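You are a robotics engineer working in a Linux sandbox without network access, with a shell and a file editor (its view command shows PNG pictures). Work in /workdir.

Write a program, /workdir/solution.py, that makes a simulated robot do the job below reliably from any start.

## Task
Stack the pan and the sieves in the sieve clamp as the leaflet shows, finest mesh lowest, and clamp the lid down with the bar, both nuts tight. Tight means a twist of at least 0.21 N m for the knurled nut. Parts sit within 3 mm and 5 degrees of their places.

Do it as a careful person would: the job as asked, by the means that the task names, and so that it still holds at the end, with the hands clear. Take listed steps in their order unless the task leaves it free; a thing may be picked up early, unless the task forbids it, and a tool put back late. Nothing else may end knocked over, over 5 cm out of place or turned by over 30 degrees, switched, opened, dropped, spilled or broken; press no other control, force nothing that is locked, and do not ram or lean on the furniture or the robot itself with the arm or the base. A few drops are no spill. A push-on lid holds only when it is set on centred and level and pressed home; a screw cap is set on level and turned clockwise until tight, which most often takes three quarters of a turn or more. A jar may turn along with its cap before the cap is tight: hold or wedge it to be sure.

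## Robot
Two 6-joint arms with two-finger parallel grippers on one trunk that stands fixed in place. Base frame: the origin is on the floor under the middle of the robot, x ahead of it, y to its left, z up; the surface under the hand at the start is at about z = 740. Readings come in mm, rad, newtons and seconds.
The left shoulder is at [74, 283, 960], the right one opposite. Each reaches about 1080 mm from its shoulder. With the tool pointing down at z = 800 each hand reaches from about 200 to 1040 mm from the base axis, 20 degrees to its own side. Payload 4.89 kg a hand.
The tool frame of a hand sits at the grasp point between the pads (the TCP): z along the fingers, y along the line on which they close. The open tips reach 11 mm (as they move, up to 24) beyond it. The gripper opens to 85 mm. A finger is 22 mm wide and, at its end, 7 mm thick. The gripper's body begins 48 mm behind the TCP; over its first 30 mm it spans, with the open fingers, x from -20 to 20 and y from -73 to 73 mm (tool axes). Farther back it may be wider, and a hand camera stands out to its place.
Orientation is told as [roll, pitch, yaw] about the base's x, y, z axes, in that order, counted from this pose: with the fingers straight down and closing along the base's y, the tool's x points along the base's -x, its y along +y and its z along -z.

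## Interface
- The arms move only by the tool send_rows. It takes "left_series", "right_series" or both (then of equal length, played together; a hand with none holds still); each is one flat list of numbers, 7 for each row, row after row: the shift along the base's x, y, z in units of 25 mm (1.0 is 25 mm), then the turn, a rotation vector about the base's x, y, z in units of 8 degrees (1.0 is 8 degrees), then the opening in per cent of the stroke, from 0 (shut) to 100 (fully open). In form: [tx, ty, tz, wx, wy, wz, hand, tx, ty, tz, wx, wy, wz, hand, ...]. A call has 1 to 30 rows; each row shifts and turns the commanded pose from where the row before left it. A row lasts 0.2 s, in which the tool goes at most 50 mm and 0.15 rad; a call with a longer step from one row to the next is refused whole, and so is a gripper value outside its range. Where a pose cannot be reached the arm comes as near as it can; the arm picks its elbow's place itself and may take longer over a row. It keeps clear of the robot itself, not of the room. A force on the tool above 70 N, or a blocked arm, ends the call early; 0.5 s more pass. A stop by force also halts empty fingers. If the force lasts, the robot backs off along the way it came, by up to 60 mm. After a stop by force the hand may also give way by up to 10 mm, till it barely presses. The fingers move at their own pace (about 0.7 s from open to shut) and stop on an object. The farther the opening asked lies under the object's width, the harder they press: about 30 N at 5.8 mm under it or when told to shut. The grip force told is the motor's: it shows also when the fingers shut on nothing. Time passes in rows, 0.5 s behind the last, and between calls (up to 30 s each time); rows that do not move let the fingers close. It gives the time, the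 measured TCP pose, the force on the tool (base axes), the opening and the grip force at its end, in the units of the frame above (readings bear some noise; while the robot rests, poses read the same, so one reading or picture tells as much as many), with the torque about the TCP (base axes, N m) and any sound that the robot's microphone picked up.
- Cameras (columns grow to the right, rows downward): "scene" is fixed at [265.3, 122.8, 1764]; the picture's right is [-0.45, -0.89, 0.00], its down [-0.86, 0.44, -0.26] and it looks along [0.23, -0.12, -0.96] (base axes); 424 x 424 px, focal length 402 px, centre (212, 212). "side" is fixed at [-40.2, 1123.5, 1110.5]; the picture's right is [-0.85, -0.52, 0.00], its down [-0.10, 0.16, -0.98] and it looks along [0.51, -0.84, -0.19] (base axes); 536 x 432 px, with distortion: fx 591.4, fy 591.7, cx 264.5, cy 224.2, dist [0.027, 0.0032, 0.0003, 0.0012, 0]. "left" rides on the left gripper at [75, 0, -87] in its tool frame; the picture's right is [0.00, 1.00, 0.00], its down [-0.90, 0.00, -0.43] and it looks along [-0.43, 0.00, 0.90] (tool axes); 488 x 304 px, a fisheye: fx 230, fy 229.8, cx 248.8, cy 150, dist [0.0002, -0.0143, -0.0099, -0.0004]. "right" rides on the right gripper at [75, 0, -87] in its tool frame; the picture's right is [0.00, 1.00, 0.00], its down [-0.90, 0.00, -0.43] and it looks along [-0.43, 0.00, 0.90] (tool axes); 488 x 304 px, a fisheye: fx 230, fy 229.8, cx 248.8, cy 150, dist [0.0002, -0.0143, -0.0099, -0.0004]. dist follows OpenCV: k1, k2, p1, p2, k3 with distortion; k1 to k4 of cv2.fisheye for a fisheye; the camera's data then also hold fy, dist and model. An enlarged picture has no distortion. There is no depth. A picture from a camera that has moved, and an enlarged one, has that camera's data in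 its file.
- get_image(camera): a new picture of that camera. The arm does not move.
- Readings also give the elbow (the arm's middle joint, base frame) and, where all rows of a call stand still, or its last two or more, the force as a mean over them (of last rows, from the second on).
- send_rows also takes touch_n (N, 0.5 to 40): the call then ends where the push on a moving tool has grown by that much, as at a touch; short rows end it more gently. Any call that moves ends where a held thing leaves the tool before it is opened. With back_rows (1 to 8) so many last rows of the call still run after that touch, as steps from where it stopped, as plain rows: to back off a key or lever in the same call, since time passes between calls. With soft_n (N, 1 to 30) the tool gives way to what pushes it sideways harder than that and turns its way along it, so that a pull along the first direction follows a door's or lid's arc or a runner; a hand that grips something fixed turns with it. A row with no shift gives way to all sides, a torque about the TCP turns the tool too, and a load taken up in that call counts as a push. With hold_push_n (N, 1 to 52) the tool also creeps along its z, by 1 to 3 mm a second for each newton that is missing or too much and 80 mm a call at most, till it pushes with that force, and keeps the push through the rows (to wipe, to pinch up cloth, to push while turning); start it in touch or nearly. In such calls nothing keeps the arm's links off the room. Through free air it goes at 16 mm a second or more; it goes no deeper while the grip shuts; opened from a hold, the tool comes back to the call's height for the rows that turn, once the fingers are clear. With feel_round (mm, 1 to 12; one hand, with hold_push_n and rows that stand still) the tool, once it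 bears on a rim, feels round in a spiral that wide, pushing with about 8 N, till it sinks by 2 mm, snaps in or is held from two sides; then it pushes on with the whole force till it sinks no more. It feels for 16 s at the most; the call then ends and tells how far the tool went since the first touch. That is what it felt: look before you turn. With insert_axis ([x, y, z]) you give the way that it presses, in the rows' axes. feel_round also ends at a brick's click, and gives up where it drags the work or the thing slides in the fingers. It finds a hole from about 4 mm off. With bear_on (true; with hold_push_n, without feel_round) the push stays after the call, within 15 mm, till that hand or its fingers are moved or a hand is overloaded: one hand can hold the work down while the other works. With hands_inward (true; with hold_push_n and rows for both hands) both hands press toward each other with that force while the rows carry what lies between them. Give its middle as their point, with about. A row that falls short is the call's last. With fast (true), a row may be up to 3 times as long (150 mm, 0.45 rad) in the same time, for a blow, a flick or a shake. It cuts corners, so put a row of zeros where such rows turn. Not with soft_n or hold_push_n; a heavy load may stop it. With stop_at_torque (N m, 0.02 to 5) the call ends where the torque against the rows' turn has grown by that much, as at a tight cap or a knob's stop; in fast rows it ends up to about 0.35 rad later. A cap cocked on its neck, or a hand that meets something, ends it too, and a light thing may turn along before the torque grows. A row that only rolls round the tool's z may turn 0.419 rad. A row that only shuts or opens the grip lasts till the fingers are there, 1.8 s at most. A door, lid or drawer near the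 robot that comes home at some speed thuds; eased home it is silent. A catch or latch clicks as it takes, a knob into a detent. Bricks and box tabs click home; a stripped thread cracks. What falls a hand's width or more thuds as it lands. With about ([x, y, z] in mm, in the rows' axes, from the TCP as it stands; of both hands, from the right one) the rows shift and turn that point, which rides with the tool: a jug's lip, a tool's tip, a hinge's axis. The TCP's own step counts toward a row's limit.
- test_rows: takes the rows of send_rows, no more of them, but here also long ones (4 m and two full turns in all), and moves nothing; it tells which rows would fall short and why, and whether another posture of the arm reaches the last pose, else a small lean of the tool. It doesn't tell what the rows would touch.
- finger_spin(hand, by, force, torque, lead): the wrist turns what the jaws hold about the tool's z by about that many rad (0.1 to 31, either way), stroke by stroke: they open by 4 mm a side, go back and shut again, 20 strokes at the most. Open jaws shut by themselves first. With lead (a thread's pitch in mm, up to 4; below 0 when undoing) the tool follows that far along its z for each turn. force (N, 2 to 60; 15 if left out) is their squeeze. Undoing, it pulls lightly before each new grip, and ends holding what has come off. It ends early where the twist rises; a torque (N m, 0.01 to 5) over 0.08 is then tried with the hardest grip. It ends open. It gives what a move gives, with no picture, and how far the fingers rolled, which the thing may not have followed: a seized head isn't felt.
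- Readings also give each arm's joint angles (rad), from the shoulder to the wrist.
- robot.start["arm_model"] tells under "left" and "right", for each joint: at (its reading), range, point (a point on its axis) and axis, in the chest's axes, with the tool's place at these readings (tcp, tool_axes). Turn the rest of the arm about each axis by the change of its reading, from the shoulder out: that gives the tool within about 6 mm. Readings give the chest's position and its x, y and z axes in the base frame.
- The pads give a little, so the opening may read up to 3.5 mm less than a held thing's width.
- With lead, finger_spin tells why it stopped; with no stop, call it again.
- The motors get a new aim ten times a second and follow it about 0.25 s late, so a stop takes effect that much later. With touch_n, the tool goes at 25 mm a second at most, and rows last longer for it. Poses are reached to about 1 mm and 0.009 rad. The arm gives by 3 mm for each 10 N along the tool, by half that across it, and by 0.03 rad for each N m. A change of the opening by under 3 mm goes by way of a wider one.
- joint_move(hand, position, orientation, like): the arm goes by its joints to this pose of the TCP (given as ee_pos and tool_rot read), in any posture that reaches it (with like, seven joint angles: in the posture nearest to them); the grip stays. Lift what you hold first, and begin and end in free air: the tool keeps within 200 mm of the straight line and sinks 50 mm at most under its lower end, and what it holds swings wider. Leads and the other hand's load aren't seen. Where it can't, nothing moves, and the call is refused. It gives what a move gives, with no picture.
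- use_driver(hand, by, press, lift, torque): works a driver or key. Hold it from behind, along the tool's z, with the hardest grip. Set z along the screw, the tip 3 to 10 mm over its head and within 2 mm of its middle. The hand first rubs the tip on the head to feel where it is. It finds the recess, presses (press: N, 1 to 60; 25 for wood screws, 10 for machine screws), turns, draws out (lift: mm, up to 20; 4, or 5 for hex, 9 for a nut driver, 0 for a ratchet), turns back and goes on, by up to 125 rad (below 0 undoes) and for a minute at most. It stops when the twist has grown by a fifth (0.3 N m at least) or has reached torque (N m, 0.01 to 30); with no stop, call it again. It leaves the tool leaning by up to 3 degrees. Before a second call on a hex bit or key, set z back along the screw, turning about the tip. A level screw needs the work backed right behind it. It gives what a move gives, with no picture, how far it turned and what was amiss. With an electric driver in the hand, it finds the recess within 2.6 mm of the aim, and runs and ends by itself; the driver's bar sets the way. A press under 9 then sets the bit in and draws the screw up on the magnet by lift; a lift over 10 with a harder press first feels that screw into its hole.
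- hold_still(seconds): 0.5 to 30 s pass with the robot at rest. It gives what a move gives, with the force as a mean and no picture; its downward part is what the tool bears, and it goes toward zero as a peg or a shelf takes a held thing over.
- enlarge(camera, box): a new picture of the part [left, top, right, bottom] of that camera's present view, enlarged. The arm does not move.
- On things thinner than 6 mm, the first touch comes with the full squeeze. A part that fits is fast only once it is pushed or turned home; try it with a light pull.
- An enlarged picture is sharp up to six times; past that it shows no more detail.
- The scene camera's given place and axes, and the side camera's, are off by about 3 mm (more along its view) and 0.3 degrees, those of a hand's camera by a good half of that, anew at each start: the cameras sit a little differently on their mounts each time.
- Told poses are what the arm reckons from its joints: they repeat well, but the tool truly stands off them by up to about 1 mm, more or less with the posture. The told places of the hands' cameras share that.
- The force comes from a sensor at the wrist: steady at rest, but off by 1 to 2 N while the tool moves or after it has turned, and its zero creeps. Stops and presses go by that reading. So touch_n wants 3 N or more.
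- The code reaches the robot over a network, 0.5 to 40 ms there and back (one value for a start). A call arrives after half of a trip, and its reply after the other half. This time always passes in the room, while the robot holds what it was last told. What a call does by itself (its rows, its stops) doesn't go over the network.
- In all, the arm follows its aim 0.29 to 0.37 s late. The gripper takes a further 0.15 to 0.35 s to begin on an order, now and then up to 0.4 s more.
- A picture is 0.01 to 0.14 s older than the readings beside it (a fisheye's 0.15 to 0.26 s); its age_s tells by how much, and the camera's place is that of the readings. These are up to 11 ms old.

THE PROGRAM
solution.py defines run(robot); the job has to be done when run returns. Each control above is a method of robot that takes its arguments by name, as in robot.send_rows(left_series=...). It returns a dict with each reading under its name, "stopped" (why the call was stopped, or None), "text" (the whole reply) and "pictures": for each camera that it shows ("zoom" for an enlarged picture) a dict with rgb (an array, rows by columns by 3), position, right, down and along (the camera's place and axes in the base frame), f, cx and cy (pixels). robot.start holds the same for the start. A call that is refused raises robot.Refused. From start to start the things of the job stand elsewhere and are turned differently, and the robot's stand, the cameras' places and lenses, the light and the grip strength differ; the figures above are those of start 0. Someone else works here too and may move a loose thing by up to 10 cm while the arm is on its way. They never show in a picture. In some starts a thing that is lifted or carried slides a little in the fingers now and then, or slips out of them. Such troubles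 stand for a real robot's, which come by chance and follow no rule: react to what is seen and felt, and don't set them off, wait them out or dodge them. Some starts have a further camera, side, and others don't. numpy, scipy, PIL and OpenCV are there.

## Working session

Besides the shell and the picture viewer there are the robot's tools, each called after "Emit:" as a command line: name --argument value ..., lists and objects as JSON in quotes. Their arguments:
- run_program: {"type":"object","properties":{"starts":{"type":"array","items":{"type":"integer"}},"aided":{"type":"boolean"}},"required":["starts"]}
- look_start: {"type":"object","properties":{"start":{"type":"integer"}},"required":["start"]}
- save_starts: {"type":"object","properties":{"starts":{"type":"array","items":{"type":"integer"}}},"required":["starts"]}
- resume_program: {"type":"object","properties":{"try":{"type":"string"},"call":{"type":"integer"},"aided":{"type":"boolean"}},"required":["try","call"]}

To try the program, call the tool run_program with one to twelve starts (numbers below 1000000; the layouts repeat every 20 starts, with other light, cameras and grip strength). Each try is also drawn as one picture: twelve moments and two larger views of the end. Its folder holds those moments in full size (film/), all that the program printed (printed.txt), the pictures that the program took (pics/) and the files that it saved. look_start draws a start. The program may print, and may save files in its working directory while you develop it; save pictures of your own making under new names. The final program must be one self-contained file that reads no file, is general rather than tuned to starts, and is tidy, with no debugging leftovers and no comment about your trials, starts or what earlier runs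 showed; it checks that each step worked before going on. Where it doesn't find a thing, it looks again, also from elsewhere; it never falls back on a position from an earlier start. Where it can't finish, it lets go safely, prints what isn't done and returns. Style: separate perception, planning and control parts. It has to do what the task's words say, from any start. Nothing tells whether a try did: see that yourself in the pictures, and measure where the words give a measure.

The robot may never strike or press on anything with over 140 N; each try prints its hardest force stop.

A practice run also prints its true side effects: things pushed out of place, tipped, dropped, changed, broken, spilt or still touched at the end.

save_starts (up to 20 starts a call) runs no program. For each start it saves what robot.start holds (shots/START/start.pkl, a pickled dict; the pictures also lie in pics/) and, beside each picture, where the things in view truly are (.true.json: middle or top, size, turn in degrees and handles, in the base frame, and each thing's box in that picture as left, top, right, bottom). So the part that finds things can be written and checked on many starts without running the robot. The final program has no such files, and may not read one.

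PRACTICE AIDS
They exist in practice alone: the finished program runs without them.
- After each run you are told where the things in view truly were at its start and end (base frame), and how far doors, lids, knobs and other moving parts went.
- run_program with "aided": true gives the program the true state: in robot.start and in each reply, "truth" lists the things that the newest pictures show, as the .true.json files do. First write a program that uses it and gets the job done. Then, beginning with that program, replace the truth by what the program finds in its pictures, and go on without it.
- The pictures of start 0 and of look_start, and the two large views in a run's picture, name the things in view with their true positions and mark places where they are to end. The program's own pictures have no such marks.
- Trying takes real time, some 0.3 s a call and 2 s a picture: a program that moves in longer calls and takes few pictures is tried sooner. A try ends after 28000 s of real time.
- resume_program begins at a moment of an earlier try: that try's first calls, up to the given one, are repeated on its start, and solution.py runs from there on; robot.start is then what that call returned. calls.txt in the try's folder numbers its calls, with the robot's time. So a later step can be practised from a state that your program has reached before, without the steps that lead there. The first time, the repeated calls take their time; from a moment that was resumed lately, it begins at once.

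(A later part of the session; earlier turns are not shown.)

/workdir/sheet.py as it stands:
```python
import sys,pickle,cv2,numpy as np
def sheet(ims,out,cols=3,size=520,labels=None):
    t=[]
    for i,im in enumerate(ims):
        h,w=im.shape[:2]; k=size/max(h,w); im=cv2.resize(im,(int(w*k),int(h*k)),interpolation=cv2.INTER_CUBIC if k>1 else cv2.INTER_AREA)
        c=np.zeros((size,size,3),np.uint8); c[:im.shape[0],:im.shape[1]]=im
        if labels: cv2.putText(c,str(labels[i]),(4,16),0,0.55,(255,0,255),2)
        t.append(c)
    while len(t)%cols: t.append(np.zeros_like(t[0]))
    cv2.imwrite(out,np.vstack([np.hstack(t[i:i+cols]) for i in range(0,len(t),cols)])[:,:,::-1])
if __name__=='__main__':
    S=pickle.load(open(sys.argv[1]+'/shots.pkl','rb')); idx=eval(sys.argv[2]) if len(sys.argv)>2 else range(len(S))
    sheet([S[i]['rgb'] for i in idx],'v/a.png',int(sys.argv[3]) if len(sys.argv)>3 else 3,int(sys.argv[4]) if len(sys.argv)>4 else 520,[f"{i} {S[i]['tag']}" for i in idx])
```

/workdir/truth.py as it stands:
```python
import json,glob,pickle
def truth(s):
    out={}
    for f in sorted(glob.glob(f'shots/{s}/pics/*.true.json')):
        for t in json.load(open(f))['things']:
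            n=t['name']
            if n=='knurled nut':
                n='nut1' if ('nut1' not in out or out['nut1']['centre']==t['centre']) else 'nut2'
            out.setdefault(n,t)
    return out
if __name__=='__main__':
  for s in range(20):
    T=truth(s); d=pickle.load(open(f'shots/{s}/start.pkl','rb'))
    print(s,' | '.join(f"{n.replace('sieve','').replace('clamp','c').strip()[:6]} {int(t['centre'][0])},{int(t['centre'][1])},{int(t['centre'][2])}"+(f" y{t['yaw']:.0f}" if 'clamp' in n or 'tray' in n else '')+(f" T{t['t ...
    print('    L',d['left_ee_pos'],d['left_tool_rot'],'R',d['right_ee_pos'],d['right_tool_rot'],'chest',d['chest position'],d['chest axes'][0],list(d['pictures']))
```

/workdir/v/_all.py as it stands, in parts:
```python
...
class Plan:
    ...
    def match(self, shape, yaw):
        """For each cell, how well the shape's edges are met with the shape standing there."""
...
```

```bash
cd /workdir && cat src/70_job.py
```

```text
# ======================================================================================
# Control: the job
# ======================================================================================

ATTEMPTS = 8
TIGHTENING_TORQUE = 0.32


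class Job:
    def __init__(self, robot):
        self.robot = robot
        self.hands = [Hand(robot, side) for side in ("left", "right")]
        self.arms = [hand.arm for hand in self.hands]
        self.calibrated = [hand for hand in self.hands if hand.calibrate()]
        self.bench = Bench(find_table([View(robot.start["pictures"][camera]) for camera in ("scene", "left", "right")]))
        self.doubted = {"clamp"}    # things that are to be looked for anew
        self.misleading = []        # places at which the scene camera showed what was not there
        self.failed_grasps = []
        self.tight = []

    # ---- Moving about ----

    def bring(self, hand, goal):
        """Take a hand to a pose, with the other one out of the way."""
        for other in self.hands:
            if other is not hand:
                self.park(other)
        hand.travel(goal, self.bench.travel_obstacles())

    def park(self, hand):
        if not hand.is_at(hand.rest):
            hand.travel(hand.rest, self.bench.travel_obstacles())

    # ---- Finding things ----

    def survey(self):
        """Find all loose things anew, by the scene camera with the arms out of its way."""
        bench = self.bench
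        for hand in self.hands:
            self.park(hand)
        whole = View(self.robot.get_image(camera="scene")["pictures"]["scene"])
        bench.leaflet = find_leaflet(whole, bench.table) or bench.leaflet
        tile = whole.size // 3 + 8
        corners = itertools.product(*(np.linspace(0, room, 3).astype(int) for room in whole.size - tile))
        boxes = [[int(side) for side in (*corner, *(corner + tile))] for corner in corners]
        views = [View(self.robot.enlarge(camera="scene", box=box)["pictures"]["zoom"]) for box in boxes]
        bench.frames = {} if "clamp" in self.doubted else {"clamp": bench.frames["clamp"]}
        sought = self.missing()
        self.take_in(views, self.misleading)
        bench.surveyed = {name: bench.frames[name] for name in sought if name in bench.frames}
        self.doubted.clear()

    def missing(self):
        elsewhere = [*self.bench.frames, *self.bench.stacked, *(hand.load for hand in self.hands)]
        return [name for name in KINDS if name not in elsewhere]

    def take_in(self, views, barred=()):
        """Note where the views show things whose places are not known, the clamp first."""
        bench, own = self.bench, [list(view.blockers) for view in views]
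        for names in (["clamp"], list(KINDS)):
            for view, blockers in zip(views, own):
                view.blockers = blockers + bench.blockers(but=None)
            taken = [frame.p for name, frame in bench.frames.items() if name not in TRAYS]
            wanted = [name for name in self.missing() if name in names]
            bench.frames.update(find_things(wanted, views, bench.table, [*taken, *barred]))

    def search_table(self, name):
        """Look for a thing that the scene camera does not show, from over the table."""
        for x, y in itertools.product((-260, -20), (-400, -130, 130, 400)):
            pose = Frame.upright(*self.bench.table.to_world([x, y, 290]))
            for hand in self.hands[::1 if pose.p[1] > 0 else -1]:
                if Planner(hand.arm, hand.body(), self.bench.obstacles()).clearance(pose) > 15:
                    self.bring(hand, pose)
                    self.take_in([hand.look(pose.p + [70, 0, -290], 280)])
                    break
            if name in self.bench.frames:
                return
        raise self.not_there(name)

    def search_seat(self, name):
        """Look whether a missing part lies in the clamp."""
        self.bench.frames[name] = self.bench.seat(name)
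        try:
            self.inspect(name)
        except Setback:
            del self.bench.frames[name]
            self.doubted.discard(name)

    def ensure_known(self, name):
        if self.doubted:
            self.survey()
        for wanted, look in (("clamp", self.search_table), (name, self.search_seat), (name, self.search_table)):
            if wanted in self.missing():
                look(wanted)

    def not_there(self, name):
        self.doubted.add(name)
        if name in self.bench.surveyed:
            self.misleading.append(self.bench.surveyed[name].p)
        return Setback(f"the {name} is not where it was looked for")

    def refit(self, name, view, spread):
        """Measure a thing that is within the spread of where it is thought to be."""
        bench, kind = self.bench, KINDS[name]
        spread[5] *= bool(kind.period)
        fit = fit_shape(bench.shape(name), bench.frames[name], [view], spread)
        if not (fit.good(0.55) if name == "clamp" else fit.good() and has_colour(name, fit.frame, [view])):
            raise self.not_there(name)
        frame = fit.frame.unrolled(8 * DEG * (name == "bar")).levelled(kind.tilt_noise)
        bench.note(name, turned_to_labels(frame, view) if kind is SIEVE_KIND else frame)

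    def inspect(self, name):
        """Measure a loose part from near by, if possible with the hand that is to take it."""
        bench, kind = self.bench, KINDS[name]
        for hand in [hand for _, hand, _ in self.grasps(name)] + self.hands:
            pose = viewpoint(bench, hand.arm, bench.frames[name].p)
            if pose:
                self.bring(hand, pose)
                hand.set_opening(FULL_OPENING)
                if hand not in self.calibrated and hand.calibrate():
                    self.calibrated.append(hand)
                view = hand.look(bench.frames[name].p, kind.radius + 30, bench.blockers(but=name))
                return self.refit(name, view, leeway(xy=16, z=9, tilt=0.1 if kind is SIEVE_KIND else 0.3, yaw=0.1))
        raise Setback(f"the {name} is out of reach")

    # ---- Picking up and setting down ----

    def grasps(self, name):
        """(merit, hand, hold) for each hand that can take a part, the best first."""
        options = []
        for hand in self.hands:
            grasp = best_grasp(self.bench, hand.arm, name, self.failed_grasps)
            if grasp:
                options.append((grasp[0] + 8 * (not hand.is_at(hand.rest)), hand, grasp[1]))
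        return sorted(options, key=lambda option: -option[0])

    def drag(self, name):
        """Slide a part that has no room round it to where it has."""
        bench, kind = self.bench, KINDS[name]
        self.failed_grasps = []
        if bench.frames[name].p[2] > TABLE_Z + 45:
            raise Setback(f"the {name} cannot be grasped where it lies in the clamp")
        for hand in self.hands:
            plan = best_drag(bench, hand.arm, name, self.arms)
            if plan:
                pose, shift = plan
                hand.set_opening(kind.width - DRAG_OVERLAP)
                self.bring(hand, pose.raised(APPROACH))
                hand.feel(-UP * (APPROACH + 6), 4)
                hand.press(6, shift)
                hand.go(hand.pose.raised(APPROACH), stride=15)
                bench.frames[name] = bench.frames[name].shifted(shift)
                return
        raise Setback(f"there is no room for the fingers round the {name}")

    def hover(self, name):
        """Take the best hand over a part. Returns the hand and the hold that it is to have."""
        bench, kind = self.bench, KINDS[name]
        self.inspect(name)
        for _ in range(4):
            if not (grasps := self.grasps(name)):
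                self.drag(name)
                self.inspect(name)
                continue
            _, hand, hold = grasps[0]
            hand.set_opening(kind.opening)
            self.bring(hand, (bench.frames[name] @ hold.inverse()).raised(APPROACH))
            view = hand.look(bench.frames[name].p, kind.radius + 8, bench.blockers(but=name))
            self.refit(name, view, leeway(xy=3, z=4, tilt=0.04, yaw=0.03))
            if abs(wrap((bench.frames[name] @ hold.inverse()).yaw - hand.pose.yaw)) < 5 * DEG:
                return hand, hold
        raise Setback(f"no grasp of the {name} was found")

    def pick(self, name):
        """Take up a loose part and measure how it lies in the hand. Returns that hand."""
        bench, kind = self.bench, KINDS[name]
        hand, hold = self.hover(name)
        grasp = bench.frames[name] @ hold.inverse()
        hand.go(grasp.raised(APPROACH - 10))
        if hand.feel(grasp.p - hand.pose.p, 5) and np.linalg.norm(grasp.p - hand.pose.p) > 2:
            self.failed_grasps.append(grasp)
            raise Setback(f"the fingers met something on the way to the {name}")
        hand.set_opening(0)
        if abs(hand.width - kind.width) > 4.5:
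            raise Setback(f"the fingers did not close on the {name}")
        hand.load, hand.hold = name, hold
        del bench.frames[name]
        self.failed_grasps = []
        hand.go(hand.pose.shifted(UP * APPROACH), stride=12)
        self.measure_hold(hand)
        return hand

    def measure_hold(self, hand, view=None):
        """Find how the held part lies in the hand now. The pads leave it free only in their own plane."""
        kind = KINDS[hand.load]
        view = (view or hand.look(hand.held.p, kind.radius + 6)).within(hand.pose)
        square = hand.hold.nudged(-np.array([0, 0, 0, lean_to(hand.hold.axis)[0], 0, 0]))
        for slide, swing in ((3, 0.05), (12, 0.4)):
            spread = np.array([slide, 1, slide, 0, swing, 0.01 * bool(kind.period)])
            fit = fit_shape(kind.shape, square, [view], spread)
            if fit.good(0.75):
                hold = fit.frame.levelled(kind.tilt_noise)
                hand.hold = turned_to_labels(hold, view) if kind is SIEVE_KIND else hold
                return
        raise Setback(f"the {hand.load} cannot be made out in the hand")

    def release(self, hand):
        """Open the fingers round the held part and draw them up clear of it."""
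        hand.set_opening(KINDS[hand.load].opening)
        hand.go(hand.pose.raised(APPROACH), stride=15)

    def set_aside(self, hand):
        """Set the held part on the bare table, from where it can be taken up better."""
        bench, name = self.bench, hand.load
        pose = resting_pose(bench, hand.arm, name, hand.hold, self.arms)
        if pose is None:
            raise Setback(f"there is no free place for the {name}")
        self.bring(hand, pose.shifted(UP * APPROACH))
        hand.feel(-UP * (APPROACH + 8), 4)
        if hand.pose.p[2] > pose.p[2] + 10:
            self.doubted.add(name)
            raise Setback(f"something lies where the {name} was to be set down")
        bench.frames[name] = pose @ hand.hold
        self.release(hand)

    # ---- Putting parts into the clamp ----

    def placing(self, hand):
        option = best_placing(self.bench, hand.arm, hand.load, hand.hold)
        if option is None:
            raise Setback(f"the {hand.load} cannot be put in as it is held")
        return option[1]

    def check_clamp(self, hand):
        """Measure the clamp from above: by its plate, then more finely by the tip of the nearer rod."""
        bench = self.bench
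        held = [(KINDS[hand.load].shape, hand.held)] if hand.load else []
        view = hand.look(np.vstack([bench.frames["clamp"].p + ring(95, 0, 8), bench.rod_tip(hand.eye).p]), 20, held)
        self.refit("clamp", view, leeway(xy=14, yaw=0.06))
        tip = bench.rod_tip(hand.eye)
        fit = fit_shape(ROD_TIP, tip, [view], leeway(xy=4))
        if fit.good():
            bench.frames["clamp"] = bench.frames["clamp"].shifted(fit.frame.p - tip.p)

    def sight_seat(self, hand):
        """How far the held part's seat is off its expected place. The hold is measured in the same picture."""
        bench, name, kind = self.bench, hand.load, KINDS[hand.load]
        if name in NUTS:
            shape, mark, radius = ROD_TIP, bench.rod_tip(bench.seat(name).p), 12
        elif name == "bar":
            shape, mark, radius = ROD_TIP, bench.rod_tip(hand.eye), 12
        elif name == "pan":
            shape, mark, radius = CLAMP, bench.frames["clamp"], 50
        else:
            shape, mark, radius = SIEVE, bench.seat(bench.stacked[-1]), 40
        view = hand.look(np.vstack([mark.p + ring(radius, 0, 8), hand.held.p + ring(kind.radius - 6, 0, 8)]), 8)
        self.measure_hold(hand, view)
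        view.blockers.append((kind.shape, hand.held))
        fit = fit_shape(shape, mark, [view], leeway(xy=4))
        if not fit.good(0.55, 20):
            raise Setback(f"the seat of the {name} cannot be made out")
        offset = fit.frame.p - mark.p
        if shape is SIEVE:   # the play is used to keep the stack on the clamp's axis
            offset -= unit(offset) * min(np.linalg.norm(offset), NEST_PLAY)
        return offset

    def insert(self, hand):
        """Put the held part on its seat, still holding it."""
        bench, name = self.bench, hand.load
        aside = np.zeros(3)
        entry = entry_over(bench, name, self.placing(hand))
        if name == "bar":   # it would hide the rods from the camera
            aside = entry.R[:, 1] * 32 * np.sign(entry.R[:, 1] @ (hand.arm.base - entry.p))
        self.bring(hand, entry.shifted(aside))
        self.check_clamp(hand)
        drop = ROD_HEIGHT - BAR_TOP + 12 if name == "bar" else NEST_DEPTH
        for _ in range(3):
            entry = entry_over(bench, name, self.placing(hand)).shifted(aside)
            over = self.placing(hand).shifted(aside + UP * (drop + (14 if name == "bar" else 33)))
            hand.go(*([entry, over] if hand.pose.p[2] > over.p[2] + 10 else [over]))
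            offset = self.sight_seat(hand)
            pose = self.placing(hand).shifted(offset)
            hand.go(pose.shifted(UP * (drop + 12)), pose.shifted(UP * (drop + 3)), stride=15)
            hand.feel(-UP * (drop + 5), 5)
            hand.press(8)
            if hand.pose.p[2] - pose.p[2] > 2.5:
                hand.press(8, feel_round=2.5)
            if hand.pose.p[2] - pose.p[2] < 2.5:
                return
            hand.go(hand.pose.shifted(UP * (drop + 6)), stride=12)
        raise Setback(f"the {name} does not go down on its seat")

    def check_seated(self, hand, name):
        """Look whether a part that was let go sits where it should; if it doesn't, it is loose again."""
        bench = self.bench
        bench.frames[name] = bench.seat(name)
        self.refit(name, hand.look(bench.seat(name).p, KINDS[name].radius + 8), leeway(xy=5, z=6, tilt=0.12, yaw=0.03))
        if not bench.is_seated(name):
            raise Setback(f"the {name} sits askew")

    def fetch(self, name):
        """Get a part into a hand in a way that suits its seat. Returns that hand."""
        hand = next((hand for hand in self.hands if hand.load == name), None)
        for _ in range(4):
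            hand = hand or self.pick(name)
            if best_placing(self.bench, hand.arm, name, hand.hold):
                return hand
            self.set_aside(hand)
            hand = None
        raise Setback(f"the {name} could not be taken in a way that suits its seat")

    def install(self, name):
        bench = self.bench
        self.ensure_known(name)
        if not (name in bench.frames and bench.is_seated(name)):
            hand = self.fetch(name)
            self.insert(hand)
            if name in NUTS:
                self.run_down(hand, name)
            else:
                self.release(hand)
                self.check_seated(hand, name)
        bench.frames.pop(name, None)
        bench.stacked.append(name)

    # ---- The nuts ----

    def find_nut(self, hand, name):
        """From over a nut on its rod, measure it. Returns its frame and its height over the bar."""
        middle = self.bench.seat(name).raised(-NUT_TRAVEL / 2)
        fit = fit_shape(NUT, middle, [hand.look(middle.p, 32)], leeway(xy=4, z=NUT_TRAVEL))
        if not fit.good():
            raise self.not_there(name)
        return fit.frame, fit.frame.p[2] - middle.p[2] + NUT_TRAVEL / 2

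    def run_down(self, hand, name):
        """Screw a nut from the rod's tip to just over the bar."""
        hand.spin((NUT_TRAVEL - 0.3) / THREAD_PITCH * 2 * np.pi)
        hand.go(hand.pose.raised(APPROACH), stride=15)
        self.find_nut(hand, name)

    def tighten(self, name):
        bench = self.bench
        hold = grasp_holds(NUT_KIND)[0]
        options = [(placing[0] + 20 * (not hand.is_at(hand.rest)), placing[1], hand) for hand in self.hands
                   if (placing := best_placing(bench, hand.arm, name, hold))]
        if not options:
            raise Setback(f"the {name} is out of reach")
        _, pose, hand = max(options, key=lambda option: option[0])
        hand.set_opening(NUT_KIND.opening)
        self.bring(hand, pose.raised(APPROACH - 8))
        nut, _ = self.find_nut(hand, name)
        grasp = nut @ (bench.seat(name).inverse() @ pose)
        hand.go(grasp.raised(20))
        hand.feel(grasp.p - hand.pose.p, 5)
        _, tight = hand.spin(25, TIGHTENING_TORQUE)
        hand.go(hand.pose.raised(APPROACH), stride=15)
        _, gap = self.find_nut(hand, name)
        if not tight or gap > 2.5:
            raise Setback(f"the {name} is not tight on the bar")
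        self.tight.append(name)

    # ---- The whole ----

    def back_off(self):
        """After a setback, get the hands free of whatever they touch."""
        for hand in self.hands:
            if not hand.is_at(hand.rest):
                if not hand.load and hand.opening < hand.width - 3:
                    hand.set_opening(min(hand.width + 10, FULL_OPENING))
                hand.go(hand.pose.shifted(UP * 25), stride=12)
        self.doubted.update(name for name in self.missing() if name in PARTS)

    def persist(self, step, name):
        """Do a step, and do it again after a setback."""
        for attempt in range(ATTEMPTS):
            try:
                if attempt:
                    self.back_off()
                return step(name)
            except (Setback, self.robot.Refused) as setback:
                print(f"{name}: {setback}")
        raise Setback(f"gave up on the {name}")

    def work(self):
        for name in PARTS:
            self.persist(self.install, name)
        for name in (*NUTS[::-1], NUTS[1]):
            self.persist(self.tighten, name)

    def leave(self, side):
        """Set down what a hand still holds, and take it away from the work."""
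        hand = next(hand for hand in self.hands if hand.side == side)
        if hand.load:
            self.set_aside(hand)
        self.park(hand)

    def undone(self):
        return ([f"the {name} is not in the clamp" for name in PARTS if name not in self.bench.stacked]
                + [f"the {name} is not tight" for name in NUTS if name not in self.tight])


def run(robot):
    job = Job(robot)
    for step, arguments in ((job.work, ()), (job.persist, (job.leave, "left")), (job.persist, (job.leave, "right"))):
        try:
            step(*arguments)
        except Setback as setback:
            print(setback)
    print("Not done: " + "; ".join(job.undone()) if job.undone() else "Done.")
```

```bash
cd /workdir && cat dev.py ex/edit.py ex/sum.py; ls runs | tail -8; ls runs/018* | head -30
```

```text
import glob,pickle,sys,time
src=''.join(open(f).read() for f in sorted(glob.glob('/workdir/src/*.py')))
open('/workdir/v/_all.py','w').write(src)
exec(compile(src,'/workdir/v/_all.py','exec'))
sys.path.insert(0,'/workdir')
from sheet import sheet
from truth import truth
np.set_printoptions(precision=2,suppress=True,linewidth=200)
def overlay(view,items,k=2,gamma=0.8):
    im=cv2.resize((255*(view.rgb/255.)**gamma).astype('u1'),None,fx=k,fy=k,interpolation=cv2.INTER_CUBIC)
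    for shape,frame in items:
        P,n=view.edges(shape,frame)
        for u in view.project(P): cv2.circle(im,tuple(int(round(((c+.5)*k-.5)*4)) for c in u),5,(255,0,255),-1,cv2.LINE_AA,2)
    return im
def toolframe(read,h): return Frame(np.array(read[h+"_ee_pos"]),Rotation.from_euler("xyz",read[h+"_tool_rot"]).as_matrix())
def load(s): return pickle.load(open(sorted(glob.glob(f'/workdir/runs/*_start{s}'))[-1]+'/shots.pkl','rb'))
def getlog(run):
    run=sorted(glob.glob(f'/workdir/runs/{run}*'))[-1]
    L,P=pickle.load(open(run+'/log.pkl','rb')); return L,P
def logview(e,P,i=0):
    idx,cam,bl=e['views'][i]
    return View(P[idx],Frame(*cam),[(Shape([Solid(**d) for d in sol]),Frame(*f)) for n,sol,f in bl])
def logshape(e):
    if e['shape']!='CLAMP+': return globals()[e['shape']]
    b=Bench(Frame.upright(0,0,0)); b.stacked=e['stacked']; return b.loaded_clamp()
def showfits(run,ids,cols=3,size=520,gamma=0.8,out='v/a.png',bare=False):
    L,P=getlog(run); ims=[]
    for i in ids:
        e=L[i]; v=logview(e,P); ims.append(overlay(v,[] if bare else [(logshape(e),Frame(*e['fit']))],gamma=gamma))
    sheet(ims,out,cols,size,[f"{i} {L[i]['who']} {L[i]['support']:.2f}" for i in ids])
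def sub(path, pairs):
    s=open(path).read()
    for a,b in pairs:
        assert s.count(a)==1,(path,a,s.count(a))
        s=s.replace(a,b)
    open(path,'w').write(s)
def cut(path,start,end,new):
    s=open(path).read(); i=s.index(start); j=s.index(end,i) if end else len(s)
    open(path,'w').write(s[:i]+new+s[j:])
import sys,glob,re,collections
for d in sorted(glob.glob(f'/workdir/runs/{sys.argv[1]}*')):
    T=open(d+'/printed.txt').read().split('\n'); print('=====',d.split('/')[-1])
    low=collections.defaultdict(list); out=[]
    for l in T:
        m=re.match(r'\s+fit#(\d+) (\S+) (\S+) .* sup ([\d.]+)/(\d+)',l)
        if m: low[m[2].replace('<g','').replace('refit<','')+':'+m[3]].append((float(m[4]),int(m[1]))); continue
        if re.match(r'(install|pick|insert|tighten|back_off|-----)|\s+(go|open|feel|hold|known|offset|press \{\})|^\.?$',l): continue
        out.append(l[:95].strip() if not l.startswith('    spin') else ' '.join(l.split()[:5]))
    o=[]
    for l in out:
        l=re.sub(r' real \d+$','',l)
        l=l.replace('np.float64','').replace('is not where it was looked for','NOTTHERE').replace('first nut','n1').replace('second nut','n2')
        if l.startswith(('PROBE','TRUE','gap','spin ((35')): continue
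        l=re.sub(r'(\d\.\d\d)\d+',r'\1',l)
        o.append(l)
    print(' | '.join(o)[:int(sys.argv[2]) if len(sys.argv)>2 else 1500])
    print('  low:',' '.join(f"{k} {min(v)[0]}#{min(v)[1]}" for k,v in low.items() if min(v)[0]<0.85))
018_start138
018_start139
018_start140
018_start143
018_start144
018_start146
018_start152
018_start153
runs/018_start121:
calls.txt
film
film.png
log.pkl
pics
printed.txt
solution.py

runs/018_start134:
calls.txt
film
film.png
log.pkl
pics
printed.txt
solution.py

runs/018_start136:
calls.txt
film
film.png
log.pkl
pics
printed.txt
solution.py

runs/018_start137:
calls.txt
film
```

```bash
cd /workdir && grep -h "PROBE" runs/018*/printed.txt | cut -c1-420 | head -40; grep -h "spin" runs/018_start134/printed.txt
```

```text
PROBE first nut -1 21.7 [0.01, 0.01, 0.19, 0.15, 0.06, 0.1, 0.04, 0.3] [([536.0, -152.0, 843.0], -31.0, 0), ([589.0, -183.0, 941.0], -136.0, 0), ([482.0, -120.0, 941.0], 44.0, 0)] -> [([536.0, -152.0, 843.0], -31.0, 0), ([589.0, -183.0, 941.0], -137.0, 0), ([482.0, -120.0, 941.0], 44.0, 0)]
PROBE second nut -1 22.0 [0.02, 0.03, 0.19, 0.16, 0.13, 0.11, 0.01, 0.34] [([536.0, -152.0, 843.0], -31.0, 0), ([589.0, -183.0, 941.0], -137.0, 0), ([482.0, -120.0, 941.0], 44.0, 0)] -> [([536.0, -152.0, 843.0], -31.0, 0), ([589.0, -183.0, 941.0], -137.0, 0), ([482.0, -120.0, 941.0], 44.0, 0)]
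PROBE first nut 1 21.5 [0.02, 0.0, -0.11, -0.06, -0.07, -0.01, -0.16, -0.25] [([536.0, -152.0, 843.0], -31.0, 0), ([589.0, -183.0, 941.0], -137.0, 0), ([482.0, -120.0, 941.0], 44.0, 0)] -> [([536.0, -152.0, 843.0], -31.0, 0), ([589.0, -183.0, 941.0], -133.0, 0), ([482.0, -120.0, 941.0], 44.0, 0)]
PROBE first nut -1 41.5 [0.01, 0.06, 0.42, 0.45, 0.42, 0.39, 0.08, 0.2] [([580.0, -98.0, 843.0], -143.0, 0), ([530.0, -135.0, 941.0], 87.0, 0), ([629.0, -61.0, 941.0], 117.0, 0)] -> [([580.0, -98.0, 843.0], -143.0, 0), ([530.0, -135.0, 941.0], 87.0, 0), ([629.0, -61.0, 941.0], 115.0, 0)]
PROBE second nut -1 42.1 [-0.01, 0.18, 0.48, 0.48, 0.41, 0.35, 0.26, 0.15] [([580.0, -98.0, 843.0], -143.0, 0), ([530.0, -135.0, 941.0], 87.0, 0), ([629.0, -61.0, 941.0], 115.0, 0)] -> [([580.0, -98.0, 843.0], -143.0, 0), ([530.0, -135.0, 941.0], 87.0, 0), ([629.0, -61.0, 941.0], 115.0, 0)]
PROBE first nut 1 42.2 [-0.01, 0.09, -0.1, -0.19, -0.36, -0.43, -0.44, -0.39] [([580.0, -98.0, 843.0], -143.0, 0), ([530.0, -135.0, 941.0], 87.0, 0), ([629.0, -61.0, 941.0], 115.0, 0)] -> [([580.0, -98.0, 843.0], -143.0, 0), ([530.0, -135.0, 941.0], 87.0, 0), ([629.0, -61.0, 941.0], 127.0, 0)]
PROBE first nut -1 23.0 [-0.01, -0.02, 0.04, 0.04, 0.22, 0.3, 0.32, 0.38] [([684.0, -178.0, 843.0], -95.0, 0), ([690.0, -116.0, 941.0], -55.0, 0), ([679.0, -240.0, 941.0], -18.0, 0)] -> [([684.0, -178.0, 843.0], -95.0, 0), ([690.0, -116.0, 941.0], -66.0, 0), ([679.0, -240.0, 941.0], -18.0, 0)]
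PROBE second nut -1 22.8 [-0.02, 0.0, 0.4, 0.34, 0.29, 0.28, 0.21, 0.15] [([684.0, -178.0, 843.0], -95.0, 0), ([690.0, -116.0, 941.0], -66.0, 0), ([679.0, -240.0, 941.0], -18.0, 0)] -> [([684.0, -178.0, 843.0], -95.0, 0), ([690.0, -116.0, 941.0], -66.0, 0), ([679.0, -240.0, 941.0], -19.0, 0)]
PROBE first nut 1 22.6 [0.0, 0.01, -0.19, -0.16, -0.15, -0.07, -0.07, -0.26] [([684.0, -178.0, 843.0], -95.0, 0), ([690.0, -116.0, 941.0], -66.0, 0), ([679.0, -240.0, 941.0], -19.0, 0)] -> [([684.0, -178.0, 843.0], -95.0, 0), ([690.0, -116.0, 941.0], -62.0, 0), ([679.0, -240.0, 941.0], -18.0, 0)]
PROBE first nut -1 23.4 [0.02, -0.02, 0.18, 0.3, 0.31, 0.37, 0.37, 0.43] [([665.0, -80.0, 843.0], 13.0, 0), ([725.0, -66.0, 941.0], 118.0, 0), ([604.0, -94.0, 941.0], -144.0, 0)] -> [([665.0, -80.0, 843.0], 13.0, 0), ([725.0, -66.0, 941.0], 103.0, 0), ([604.0, -94.0, 941.0], -144.0, 0)]
PROBE second nut -1 23.7 [0.03, 0.1, 0.28, 0.29, 0.26, 0.22, 0.16, 0.05] [([665.0, -80.0, 843.0], 13.0, 0), ([725.0, -66.0, 941.0], 103.0, 0), ([604.0, -94.0, 941.0], -144.0, 0)] -> [([665.0, -80.0, 843.0], 13.0, 0), ([725.0, -66.0, 941.0], 103.0, 0), ([604.0, -94.0, 941.0], -144.0, 0)]
PROBE first nut 1 24.1 [0.0, 0.01, -0.17, -0.16, -0.11, -0.11, 0.06, -0.31] [([665.0, -80.0, 843.0], 13.0, 0), ([725.0, -66.0, 941.0], 103.0, 0), ([604.0, -94.0, 941.0], -144.0, 0)] -> [([665.0, -80.0, 843.0], 13.0, 0), ([725.0, -66.0, 941.0], 105.0, 0), ([604.0, -94.0, 941.0], -144.0, 0)]
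PROBE first nut -1 30.7 [-0.01, 0.0, 0.24, 0.25, 0.21, 0.17, 0.09, 0.16] [([721.0, -39.0, 843.0], 45.0, 0), ([765.0, 4.0, 941.0], 146.0, 0), ([677.0, -83.0, 941.0], -111.0, 0)] -> [([721.0, -39.0, 843.0], 45.0, 0), ([765.0, 4.0, 941.0], 145.0, 0), ([677.0, -83.0, 941.0], -111.0, 0)]
PROBE second nut -1 31.0 [-0.01, -0.08, 0.0, 0.05, 0.18, 0.39, 0.36, 0.29] [([721.0, -39.0, 843.0], 45.0, 0), ([765.0, 4.0, 941.0], 145.0, 0), ([677.0, -83.0, 941.0], -111.0, 0)] -> [([721.0, -39.0, 843.0], 45.0, 0), ([765.0, 4.0, 941.0], 145.0, 0), ([677.0, -83.0, 941.0], -111.0, 0)]
PROBE first nut 1 30.8 [-0.01, 0.07, -0.16, -0.11, -0.09, -0.06, -0.35, -0.34] [([721.0, -39.0, 843.0], 45.0, 0), ([765.0, 4.0, 941.0], 145.0, 0), ([677.0, -83.0, 941.0], -111.0, 0)] -> [([721.0, -39.0, 843.0], 45.0, 0), ([765.0, 4.0, 941.0], 150.0, 0), ([677.0, -83.0, 941.0], -111.0, 0)]
PROBE first nut -1 27.9 [0.01, 0.01, 0.21, 0.21, 0.21, 0.16, 0.1, 0.18] [([669.0, -33.0, 843.0], -127.0, 0), ([706.0, 17.0, 941.0], 139.0, 0), ([632.0, -82.0, 941.0], 114.0, 0)] -> [([669.0, -33.0, 843.0], -127.0, 0), ([706.0, 17.0, 941.0], 138.0, 0), ([632.0, -82.0, 941.0], 114.0, 0)]
PROBE second nut -1 27.3 [0.01, 0.01, 0.19, 0.12, 0.1, 0.05, 0.05, 0.34] [([669.0, -33.0, 843.0], -127.0, 0), ([706.0, 17.0, 941.0], 138.0, 0), ([632.0, -82.0, 941.0], 114.0, 0)] -> [([669.0, -33.0, 843.0], -127.0, 0), ([706.0, 17.0, 941.0], 138.0, 0), ([632.0, -82.0, 941.0], 114.0, 0)]
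PROBE first nut 1 26.5 [0.01, 0.01, -0.11, -0.1, -0.06, -0.15, -0.31, -0.32] [([669.0, -33.0, 843.0], -127.0, 0), ([706.0, 17.0, 941.0], 138.0, 0), ([632.0, -82.0, 941.0], 114.0, 0)] -> [([669.0, -33.0, 843.0], -127.0, 0), ([706.0, 17.0, 941.0], 144.0, 0), ([632.0, -82.0, 941.0], 114.0, 0)]
PROBE first nut -1 26.4 [0.03, 0.0, 0.25, 0.21, 0.21, 0.18, 0.01, 0.14] [([544.0, 63.0, 843.0], 77.0, 0), ([558.0, 124.0, 941.0], -43.0, 0), ([530.0, 3.0, 941.0], 20.0, 0)] -> [([544.0, 63.0, 843.0], 77.0, 0), ([558.0, 124.0, 941.0], -45.0, 0), ([530.0, 3.0, 941.0], 20.0, 0)]
PROBE second nut -1 26.1 [0.01, 0.09, 0.25, 0.23, 0.18, 0.08, 0.26, 0.21] [([544.0, 63.0, 843.0], 77.0, 0), ([558.0, 124.0, 941.0], -45.0, 0), ([530.0, 3.0, 941.0], 20.0, 0)] -> [([544.0, 63.0, 843.0], 77.0, 0), ([558.0, 124.0, 941.0], -45.0, 0), ([530.0, 3.0, 941.0], 19.0, 0)]
PROBE first nut 1 26.3 [0.04, -0.01, -0.12, -0.12, -0.05, -0.01, -0.17, -0.14] [([544.0, 63.0, 843.0], 77.0, 0), ([558.0, 124.0, 941.0], -45.0, 0), ([530.0, 3.0, 941.0], 19.0, 0)] -> [([544.0, 63.0, 843.0], 77.0, 0), ([558.0, 124.0, 941.0], -38.0, 0), ([530.0, 3.0, 941.0], 19.0, 0)]
PROBE first nut -1 31.2 [0.0, -0.11, 0.06, -0.02, 0.04, 0.23, 0.37, 0.41] [([704.0, 49.0, 843.0], -164.0, 0), ([644.0, 32.0, 941.0], 66.0, 0), ([763.0, 65.0, 941.0], 22.0, 0)] -> [([704.0, 49.0, 843.0], -164.0, 0), ([644.0, 32.0, 941.0], 66.0, 0), ([763.0, 65.0, 941.0], 15.0, 0)]
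PROBE second nut -1 31.8 [0.01, -0.02, 0.34, 0.34, 0.28, 0.24, 0.16, 0.06] [([704.0, 49.0, 843.0], -164.0, 0), ([644.0, 32.0, 941.0], 66.0, 0), ([763.0, 65.0, 941.0], 15.0, 0)] -> [([704.0, 49.0, 843.0], -164.0, 0), ([644.0, 32.0, 941.0], 66.0, 0), ([763.0, 65.0, 941.0], 15.0, 0)]
PROBE first nut 1 31.3 [-0.01, 0.04, -0.21, -0.17, -0.14, -0.1, -0.09, -0.3] [([704.0, 49.0, 843.0], -164.0, 0), ([644.0, 32.0, 941.0], 66.0, 0), ([763.0, 65.0, 941.0], 15.0, 0)] -> [([704.0, 49.0, 843.0], -164.0, 0), ([644.0, 32.0, 941.0], 66.0, 0), ([763.0, 65.0, 941.0], 17.0, 0)]
PROBE first nut -1 36.8 [0.01, 0.0, 0.19, 0.27, 0.28, 0.32, 0.33, 0.37] [([598.0, 104.0, 843.0], 170.0, 0), ([659.0, 94.0, 941.0], 1.0, 0), ([536.0, 114.0, 941.0], 104.0, 0)] -> [([598.0, 104.0, 843.0], 170.0, 0), ([659.0, 94.0, 941.0], -14.0, 0), ([536.0, 115.0, 941.0], 104.0, 0)]
PROBE second nut -1 37.0 [-0.01, -0.02, 0.08, 0.07, 0.21, 0.48, 0.4, 0.41] [([598.0, 104.0, 843.0], 170.0, 0), ([659.0, 94.0, 941.0], -14.0, 0), ([536.0, 115.0, 941.0], 104.0, 0)] -> [([598.0, 104.0, 843.0], 170.0, 0), ([659.0, 94.0, 941.0], -14.0, 0), ([536.0, 115.0, 941.0], 104.0, 0)]
PROBE first nut 1 37.2 [0.02, 0.04, -0.17, -0.24, -0.2, -0.19, -0.19, -0.18] [([598.0, 104.0, 843.0], 170.0, 0), ([659.0, 94.0, 941.0], -14.0, 0), ([536.0, 115.0, 941.0], 104.0, 0)] -> [([598.0, 104.0, 843.0], 170.0, 0), ([659.0, 94.0, 941.0], 4.0, 0), ([536.0, 115.0, 941.0], 104.0, 0)]
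PROBE first nut -1 24.5 [0.03, -0.03, 0.06, 0.07, 0.21, 0.31, 0.41, 0.44] [([692.0, -166.0, 843.0], -177.0, 0), ([754.0, -163.0, 941.0], 103.0, 0), ([630.0, -169.0, 941.0], 92.0, 0)] -> [([692.0, -166.0, 843.0], -177.0, 0), ([754.0, -163.0, 941.0], 92.0, 0), ([630.0, -169.0, 941.0], 92.0, 0)]
PROBE second nut -1 24.5 [0.01, -0.02, 0.26, 0.23, 0.21, 0.14, 0.07, 0.37] [([692.0, -166.0, 843.0], -177.0, 0), ([754.0, -163.0, 941.0], 92.0, 0), ([630.0, -169.0, 941.0], 92.0, 0)] -> [([692.0, -166.0, 843.0], -177.0, 0), ([754.0, -163.0, 941.0], 92.0, 0), ([630.0, -169.0, 941.0], 92.0, 0)]
PROBE first nut 1 24.9 [0.04, 0.02, -0.12, -0.11, -0.11, -0.04, -0.12, -0.27] [([692.0, -166.0, 843.0], -177.0, 0), ([754.0, -163.0, 941.0], 92.0, 0), ([630.0, -169.0, 941.0], 92.0, 0)] -> [([692.0, -166.0, 843.0], -177.0, 0), ([754.0, -163.0, 941.0], 95.0, 0), ([630.0, -169.0, 941.0], 92.0, 0)]
PROBE first nut -1 32.3 [0.0, 0.04, 0.31, 0.29, 0.31, 0.37, 0.36, 0.41] [([558.0, -55.0, 843.0], 122.0, 0), ([591.0, -108.0, 941.0], -130.0, 0), ([525.0, -2.0, 941.0], 40.0, 0)] -> [([558.0, -55.0, 843.0], 122.0, 0), ([591.0, -108.0, 941.0], -147.0, 0), ([525.0, -2.0, 941.0], 40.0, 0)]
PROBE second nut -1 32.5 [0.0, -0.04, 0.01, -0.01, 0.16, 0.34, 0.32, 0.34] [([558.0, -55.0, 843.0], 122.0, 0), ([591.0, -108.0, 941.0], -147.0, 0), ([525.0, -2.0, 941.0], 40.0, 0)] -> [([558.0, -55.0, 843.0], 122.0, 0), ([591.0, -108.0, 941.0], -147.0, 0), ([525.0, -2.0, 941.0], 40.0, 0)]
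PROBE first nut 1 33.3 [0.0, -0.03, -0.22, -0.19, -0.19, -0.11, -0.03, -0.26] [([558.0, -55.0, 843.0], 122.0, 0), ([591.0, -108.0, 941.0], -147.0, 0), ([525.0, -2.0, 941.0], 40.0, 0)] -> [([558.0, -55.0, 843.0], 122.0, 0), ([591.0, -108.0, 941.0], -146.0, 0), ([525.0, -2.0, 941.0], 40.0, 0)]
    spin (35.18583772020568,) (35.186, False) r [629.6 -60.6 966.9] yaw -118 tilt 0.2 F[-9.8, 3.5, 1.4] w 44.8 t 658.0  
    spin (35.18583772020568,) (35.184999999999995, False) r [ 530.5 -135.2  958.8] yaw -128 tilt 0.7 F[-10.8, 5.0, 1.4] w 44.8 t 845.4  
    spin (25, 0.32) (3.735, True) r [ 530.3 -135.3  958.4] yaw 41 tilt 0.8 F[0.1, -0.1, 0.0] w 44.0 t 888.8 the twist at the wrist rose to the torque asked for 
    spin (25, 0.32) (2.409, True) r [629.4 -60.9 958.1] yaw -48 tilt 0.2 F[-5.9, 2.8, 0.3] w 44.0 t 919.2 the twist at the wrist rose to the torque asked for 
    spin (25, 0.32) (0.0, True) r [ 530.9 -134.8  958.1] yaw 38 tilt 0.2 F[0.4, -0.1, -0.8] w 44.0 t 945.1 the twist at the wrist rose to the torque asked for 
```

```bash
cd /workdir && grep -l "left the fingers" runs/*/printed.txt; for r in $(grep -l "left the fingers" runs/*/printed.txt); do echo "== $r"; grep -B7 -A2 "left the fingers" $r | cut -c1-200; done
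```

```text
runs/016_start121/printed.txt
runs/018_start140/printed.txt
runs/018_start146/printed.txt
== runs/016_start121/printed.txt
    go 1 r [ 523.3 -184.7 1013.7] yaw -31 tilt 9.8 F[3.1, 2.5, -3.3] w 30.1 t 421.9   err [ 0.  -0.1 -0.4]
install bar real 556
survey real 556
    go 3 r [ 249.4 -286.7  899.2] yaw 90 tilt 0.2 F[-7.7, -3.6, 0.2] w 30.1 t 427.6   err [-0.6 -0.7 -0.8]
  fit#78 find_leaflet<survey LEAFLET p[927.3 -86.3 742.4] d[ 6.3 17.7  0.4] tilt 60.0 yaw -0.1 sup 0.96/308 0.4s
  known {'clamp': [536.0, -156.0], 'first ': [748.0, -389.0], 'second': [746.0, 160.0]} missing []
insert right real 576
bar: the bar left the fingers
back_off real 585
    open 40 r [ 356.9 -253.4  949.3] yaw 23 tilt 5.2 F[-1.7, -0.6, -0.9] w 40.0 t 441.3  
--
    go 3 r [ 283.1 -251.7  853.3] yaw 9 tilt 0.4 F[-0.8, -0.4, -0.2] w 85.1 t 464.8   err [-0.6  0.2 -0.7]
  fit#80 refit<inspect BAR p[ 355.6 -239.2  751.1] d[ 2.5  2.6 -2.9] tilt 0.6 yaw 14.5 sup 0.98/232 0.2s
    go 3 r [ 355.8 -239.6  811. ] yaw 14 tilt 0.1 F[-1.2, 0.8, -0.7] w 40.3 t 468.6   err [ 0.2 -0.4 -0.3]
  fit#81 refit<hover BAR p[ 354.9 -239.3  751.7] d[-0.7 -0.1  0.7] tilt 4.7 yaw 14.4 sup 0.95/232 0.2s
    go 1 r [ 353.6 -235.   802.6] yaw 15 tilt 4.5 F[-0.8, 0.4, -0.1] w 40.3 t 470.5   err [-0.1  0.4  0.8]
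    feel r [ 353.7 -238.4  766.4] yaw 15 tilt 4.5 F[-0.4, -0.9, -0.6] w 40.3 t 473.1  
    open 0 r [ 353.6 -238.4  766.5] yaw 15 tilt 4.4 F[0.3, -0.2, -1.1] w 30.4 t 474.6  
bar: the bar left the fingers
back_off real 625
    open 40 r [ 353.9 -238.3  810.9] yaw 15 tilt 4.5 F[-0.4, -0.3, -0.4] w 40.0 t 478.1  
== runs/018_start140/printed.txt
    go 1 r [ 624.5 -303.   806. ] yaw -50 tilt 0.2 F[-0.3, 3.9, -1.4] w 40.1 t 425.4   err [-0.  -0.4  0.6]
    feel r [ 624.3 -302.9  770.2] yaw -50 tilt 0.2 F[0.7, -0.4, 0.3] w 40.1 t 428.1  
    open 0 r [ 624.3 -302.8  770.3] yaw -50 tilt 0.2 F[0.8, -0.2, 0.3] w 29.9 t 429.3  
    go 1 r [ 624.7 -302.8  814.9] yaw -50 tilt 0.2 F[0.3, -0.5, -1.3] w 29.9 t 431.5   err [ 0.4  0.  -0.4]
  fit#79 measure_hold<g NUT p[  0.5  -0.1 -10.6] d[ 0.5 -0.1 -0.4] tilt 0.8 yaw 50.0 sup 0.99/90 0.2s
  hold [  0.5  -0.1 -10.6] tilt 0.0 yaw 50.0
insert right real 645
first nut: the first nut left the fingers
back_off real 648
    go 1 r [585.7 -55.3 982.4] yaw -5 tilt 0.6 F[0.5, -2.5, 0.0] w 0.0 t 436.6   err [ 0.7 -1.7 -1.1]
== runs/018_start146/printed.txt
  fit#77 refit<inspect NUT p[ 873.9 -284.3  758.3] d[ 0.8  1.1 -0.7] tilt 17.2 yaw 0.4 sup 0.97/127 0.2s
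    open 40 r [ 803.3 -286.1  858.6] yaw 0 tilt 0.2 F[-0.6, 1.9, -0.4] w 40.4 t 410.2  
    go 3 r [ 880.6 -285.3  819.4] yaw 0 tilt 7.1 F[-0.1, 1.7, -0.5] w 40.4 t 413.0   err [ 0.3 -0.2  0. ]
  fit#78 refit<hover NUT p[ 874.1 -283.8  757.4] d[ 0.2  0.5 -0.9] tilt 15.6 yaw 0.3 sup 1.00/126 0.4s
    go 1 r [ 877.8 -283.7  808.9] yaw 0 tilt 5.8 F[-0.5, 1.5, -0.7] w 40.4 t 414.9   err [-0.1  0.5  0.3]
    feel r [ 874.7 -284.4  773.7] yaw 0 tilt 5.8 F[0.2, 0.2, 0.2] w 40.4 t 417.4  
    open 0 r [ 874.7 -284.3  773.8] yaw 0 tilt 5.8 F[0.3, 0.6, 0.5] w 30.0 t 418.6  
first nut: the first nut left the fingers
back_off real 625
    go 1 r [ 874.1 -284.3  842.7] yaw 0 tilt 5.8 F[0.0, -0.2, 0.0] w 0.0 t 422.6   err [-0.2 -0.1 -0.5]
```

```bash
cd /workdir && python3 - <<'E'
import re,glob,numpy as np
# in-hand slides: change of hold between successive measurements within one carry
for d in sorted(glob.glob('runs/01[78]*')):
    T=open(d+'/printed.txt').read().split('\n'); cur=None; name=None; out=[]
    for l in T:
        if l.startswith('pick'): cur=None; name=l[5:].split(' real')[0]
        m=re.match(r'\s+hold \[(.*)\] tilt ([\d.]+)',l)
        if m:
            v=np.array([float(x) for x in m[1].split()]+[float(m[2])])
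            if cur is not None and (np.abs(v-cur)[:3].max()>1.5 or abs(v-cur)[3]>3): out.append((name,(v-cur).round(1).tolist()))
            cur=v
    print(d[-3:],out)
E
```

```text
121 [('lid', [-0.3, -0.2, -10.6, 0.0])]
122 []
125 [('yellow sieve', [-1.1, -0.3, -4.2, 0.0]), ('lid', [-1.1, -0.1, -5.5, 0.0])]
126 []
127 []
128 []
129 []
130 []
131 [('bar', [0.0, 0.0, -3.2, -0.7])]
132 [('bar', [-0.2, -0.1, -1.6, 0.0]), ('bar', [0.0, -0.1, -4.0, 0.0])]
133 []
135 [('lid', [-0.1, 0.0, 0.3, 5.6])]
121 [('blue sieve', [-0.4, 0.0, -4.2, 0.0]), ('lid', [0.0, 0.1, -2.6, 0.0])]
134 []
136 []
137 [('lid', [-0.1, 0.0, -3.7, 0.0])]
138 [('pan', [-0.6, 0.0, -2.2, 0.0])]
139 [('yellow sieve', [0.0, -0.1, -5.3, 0.0]), ('bar', [-0.4, 0.0, -2.2, 0.0])]
140 []
143 []
144 []
146 [('bar', [0.1, 0.1, -3.8, 0.0])]
152 []
153 []
```

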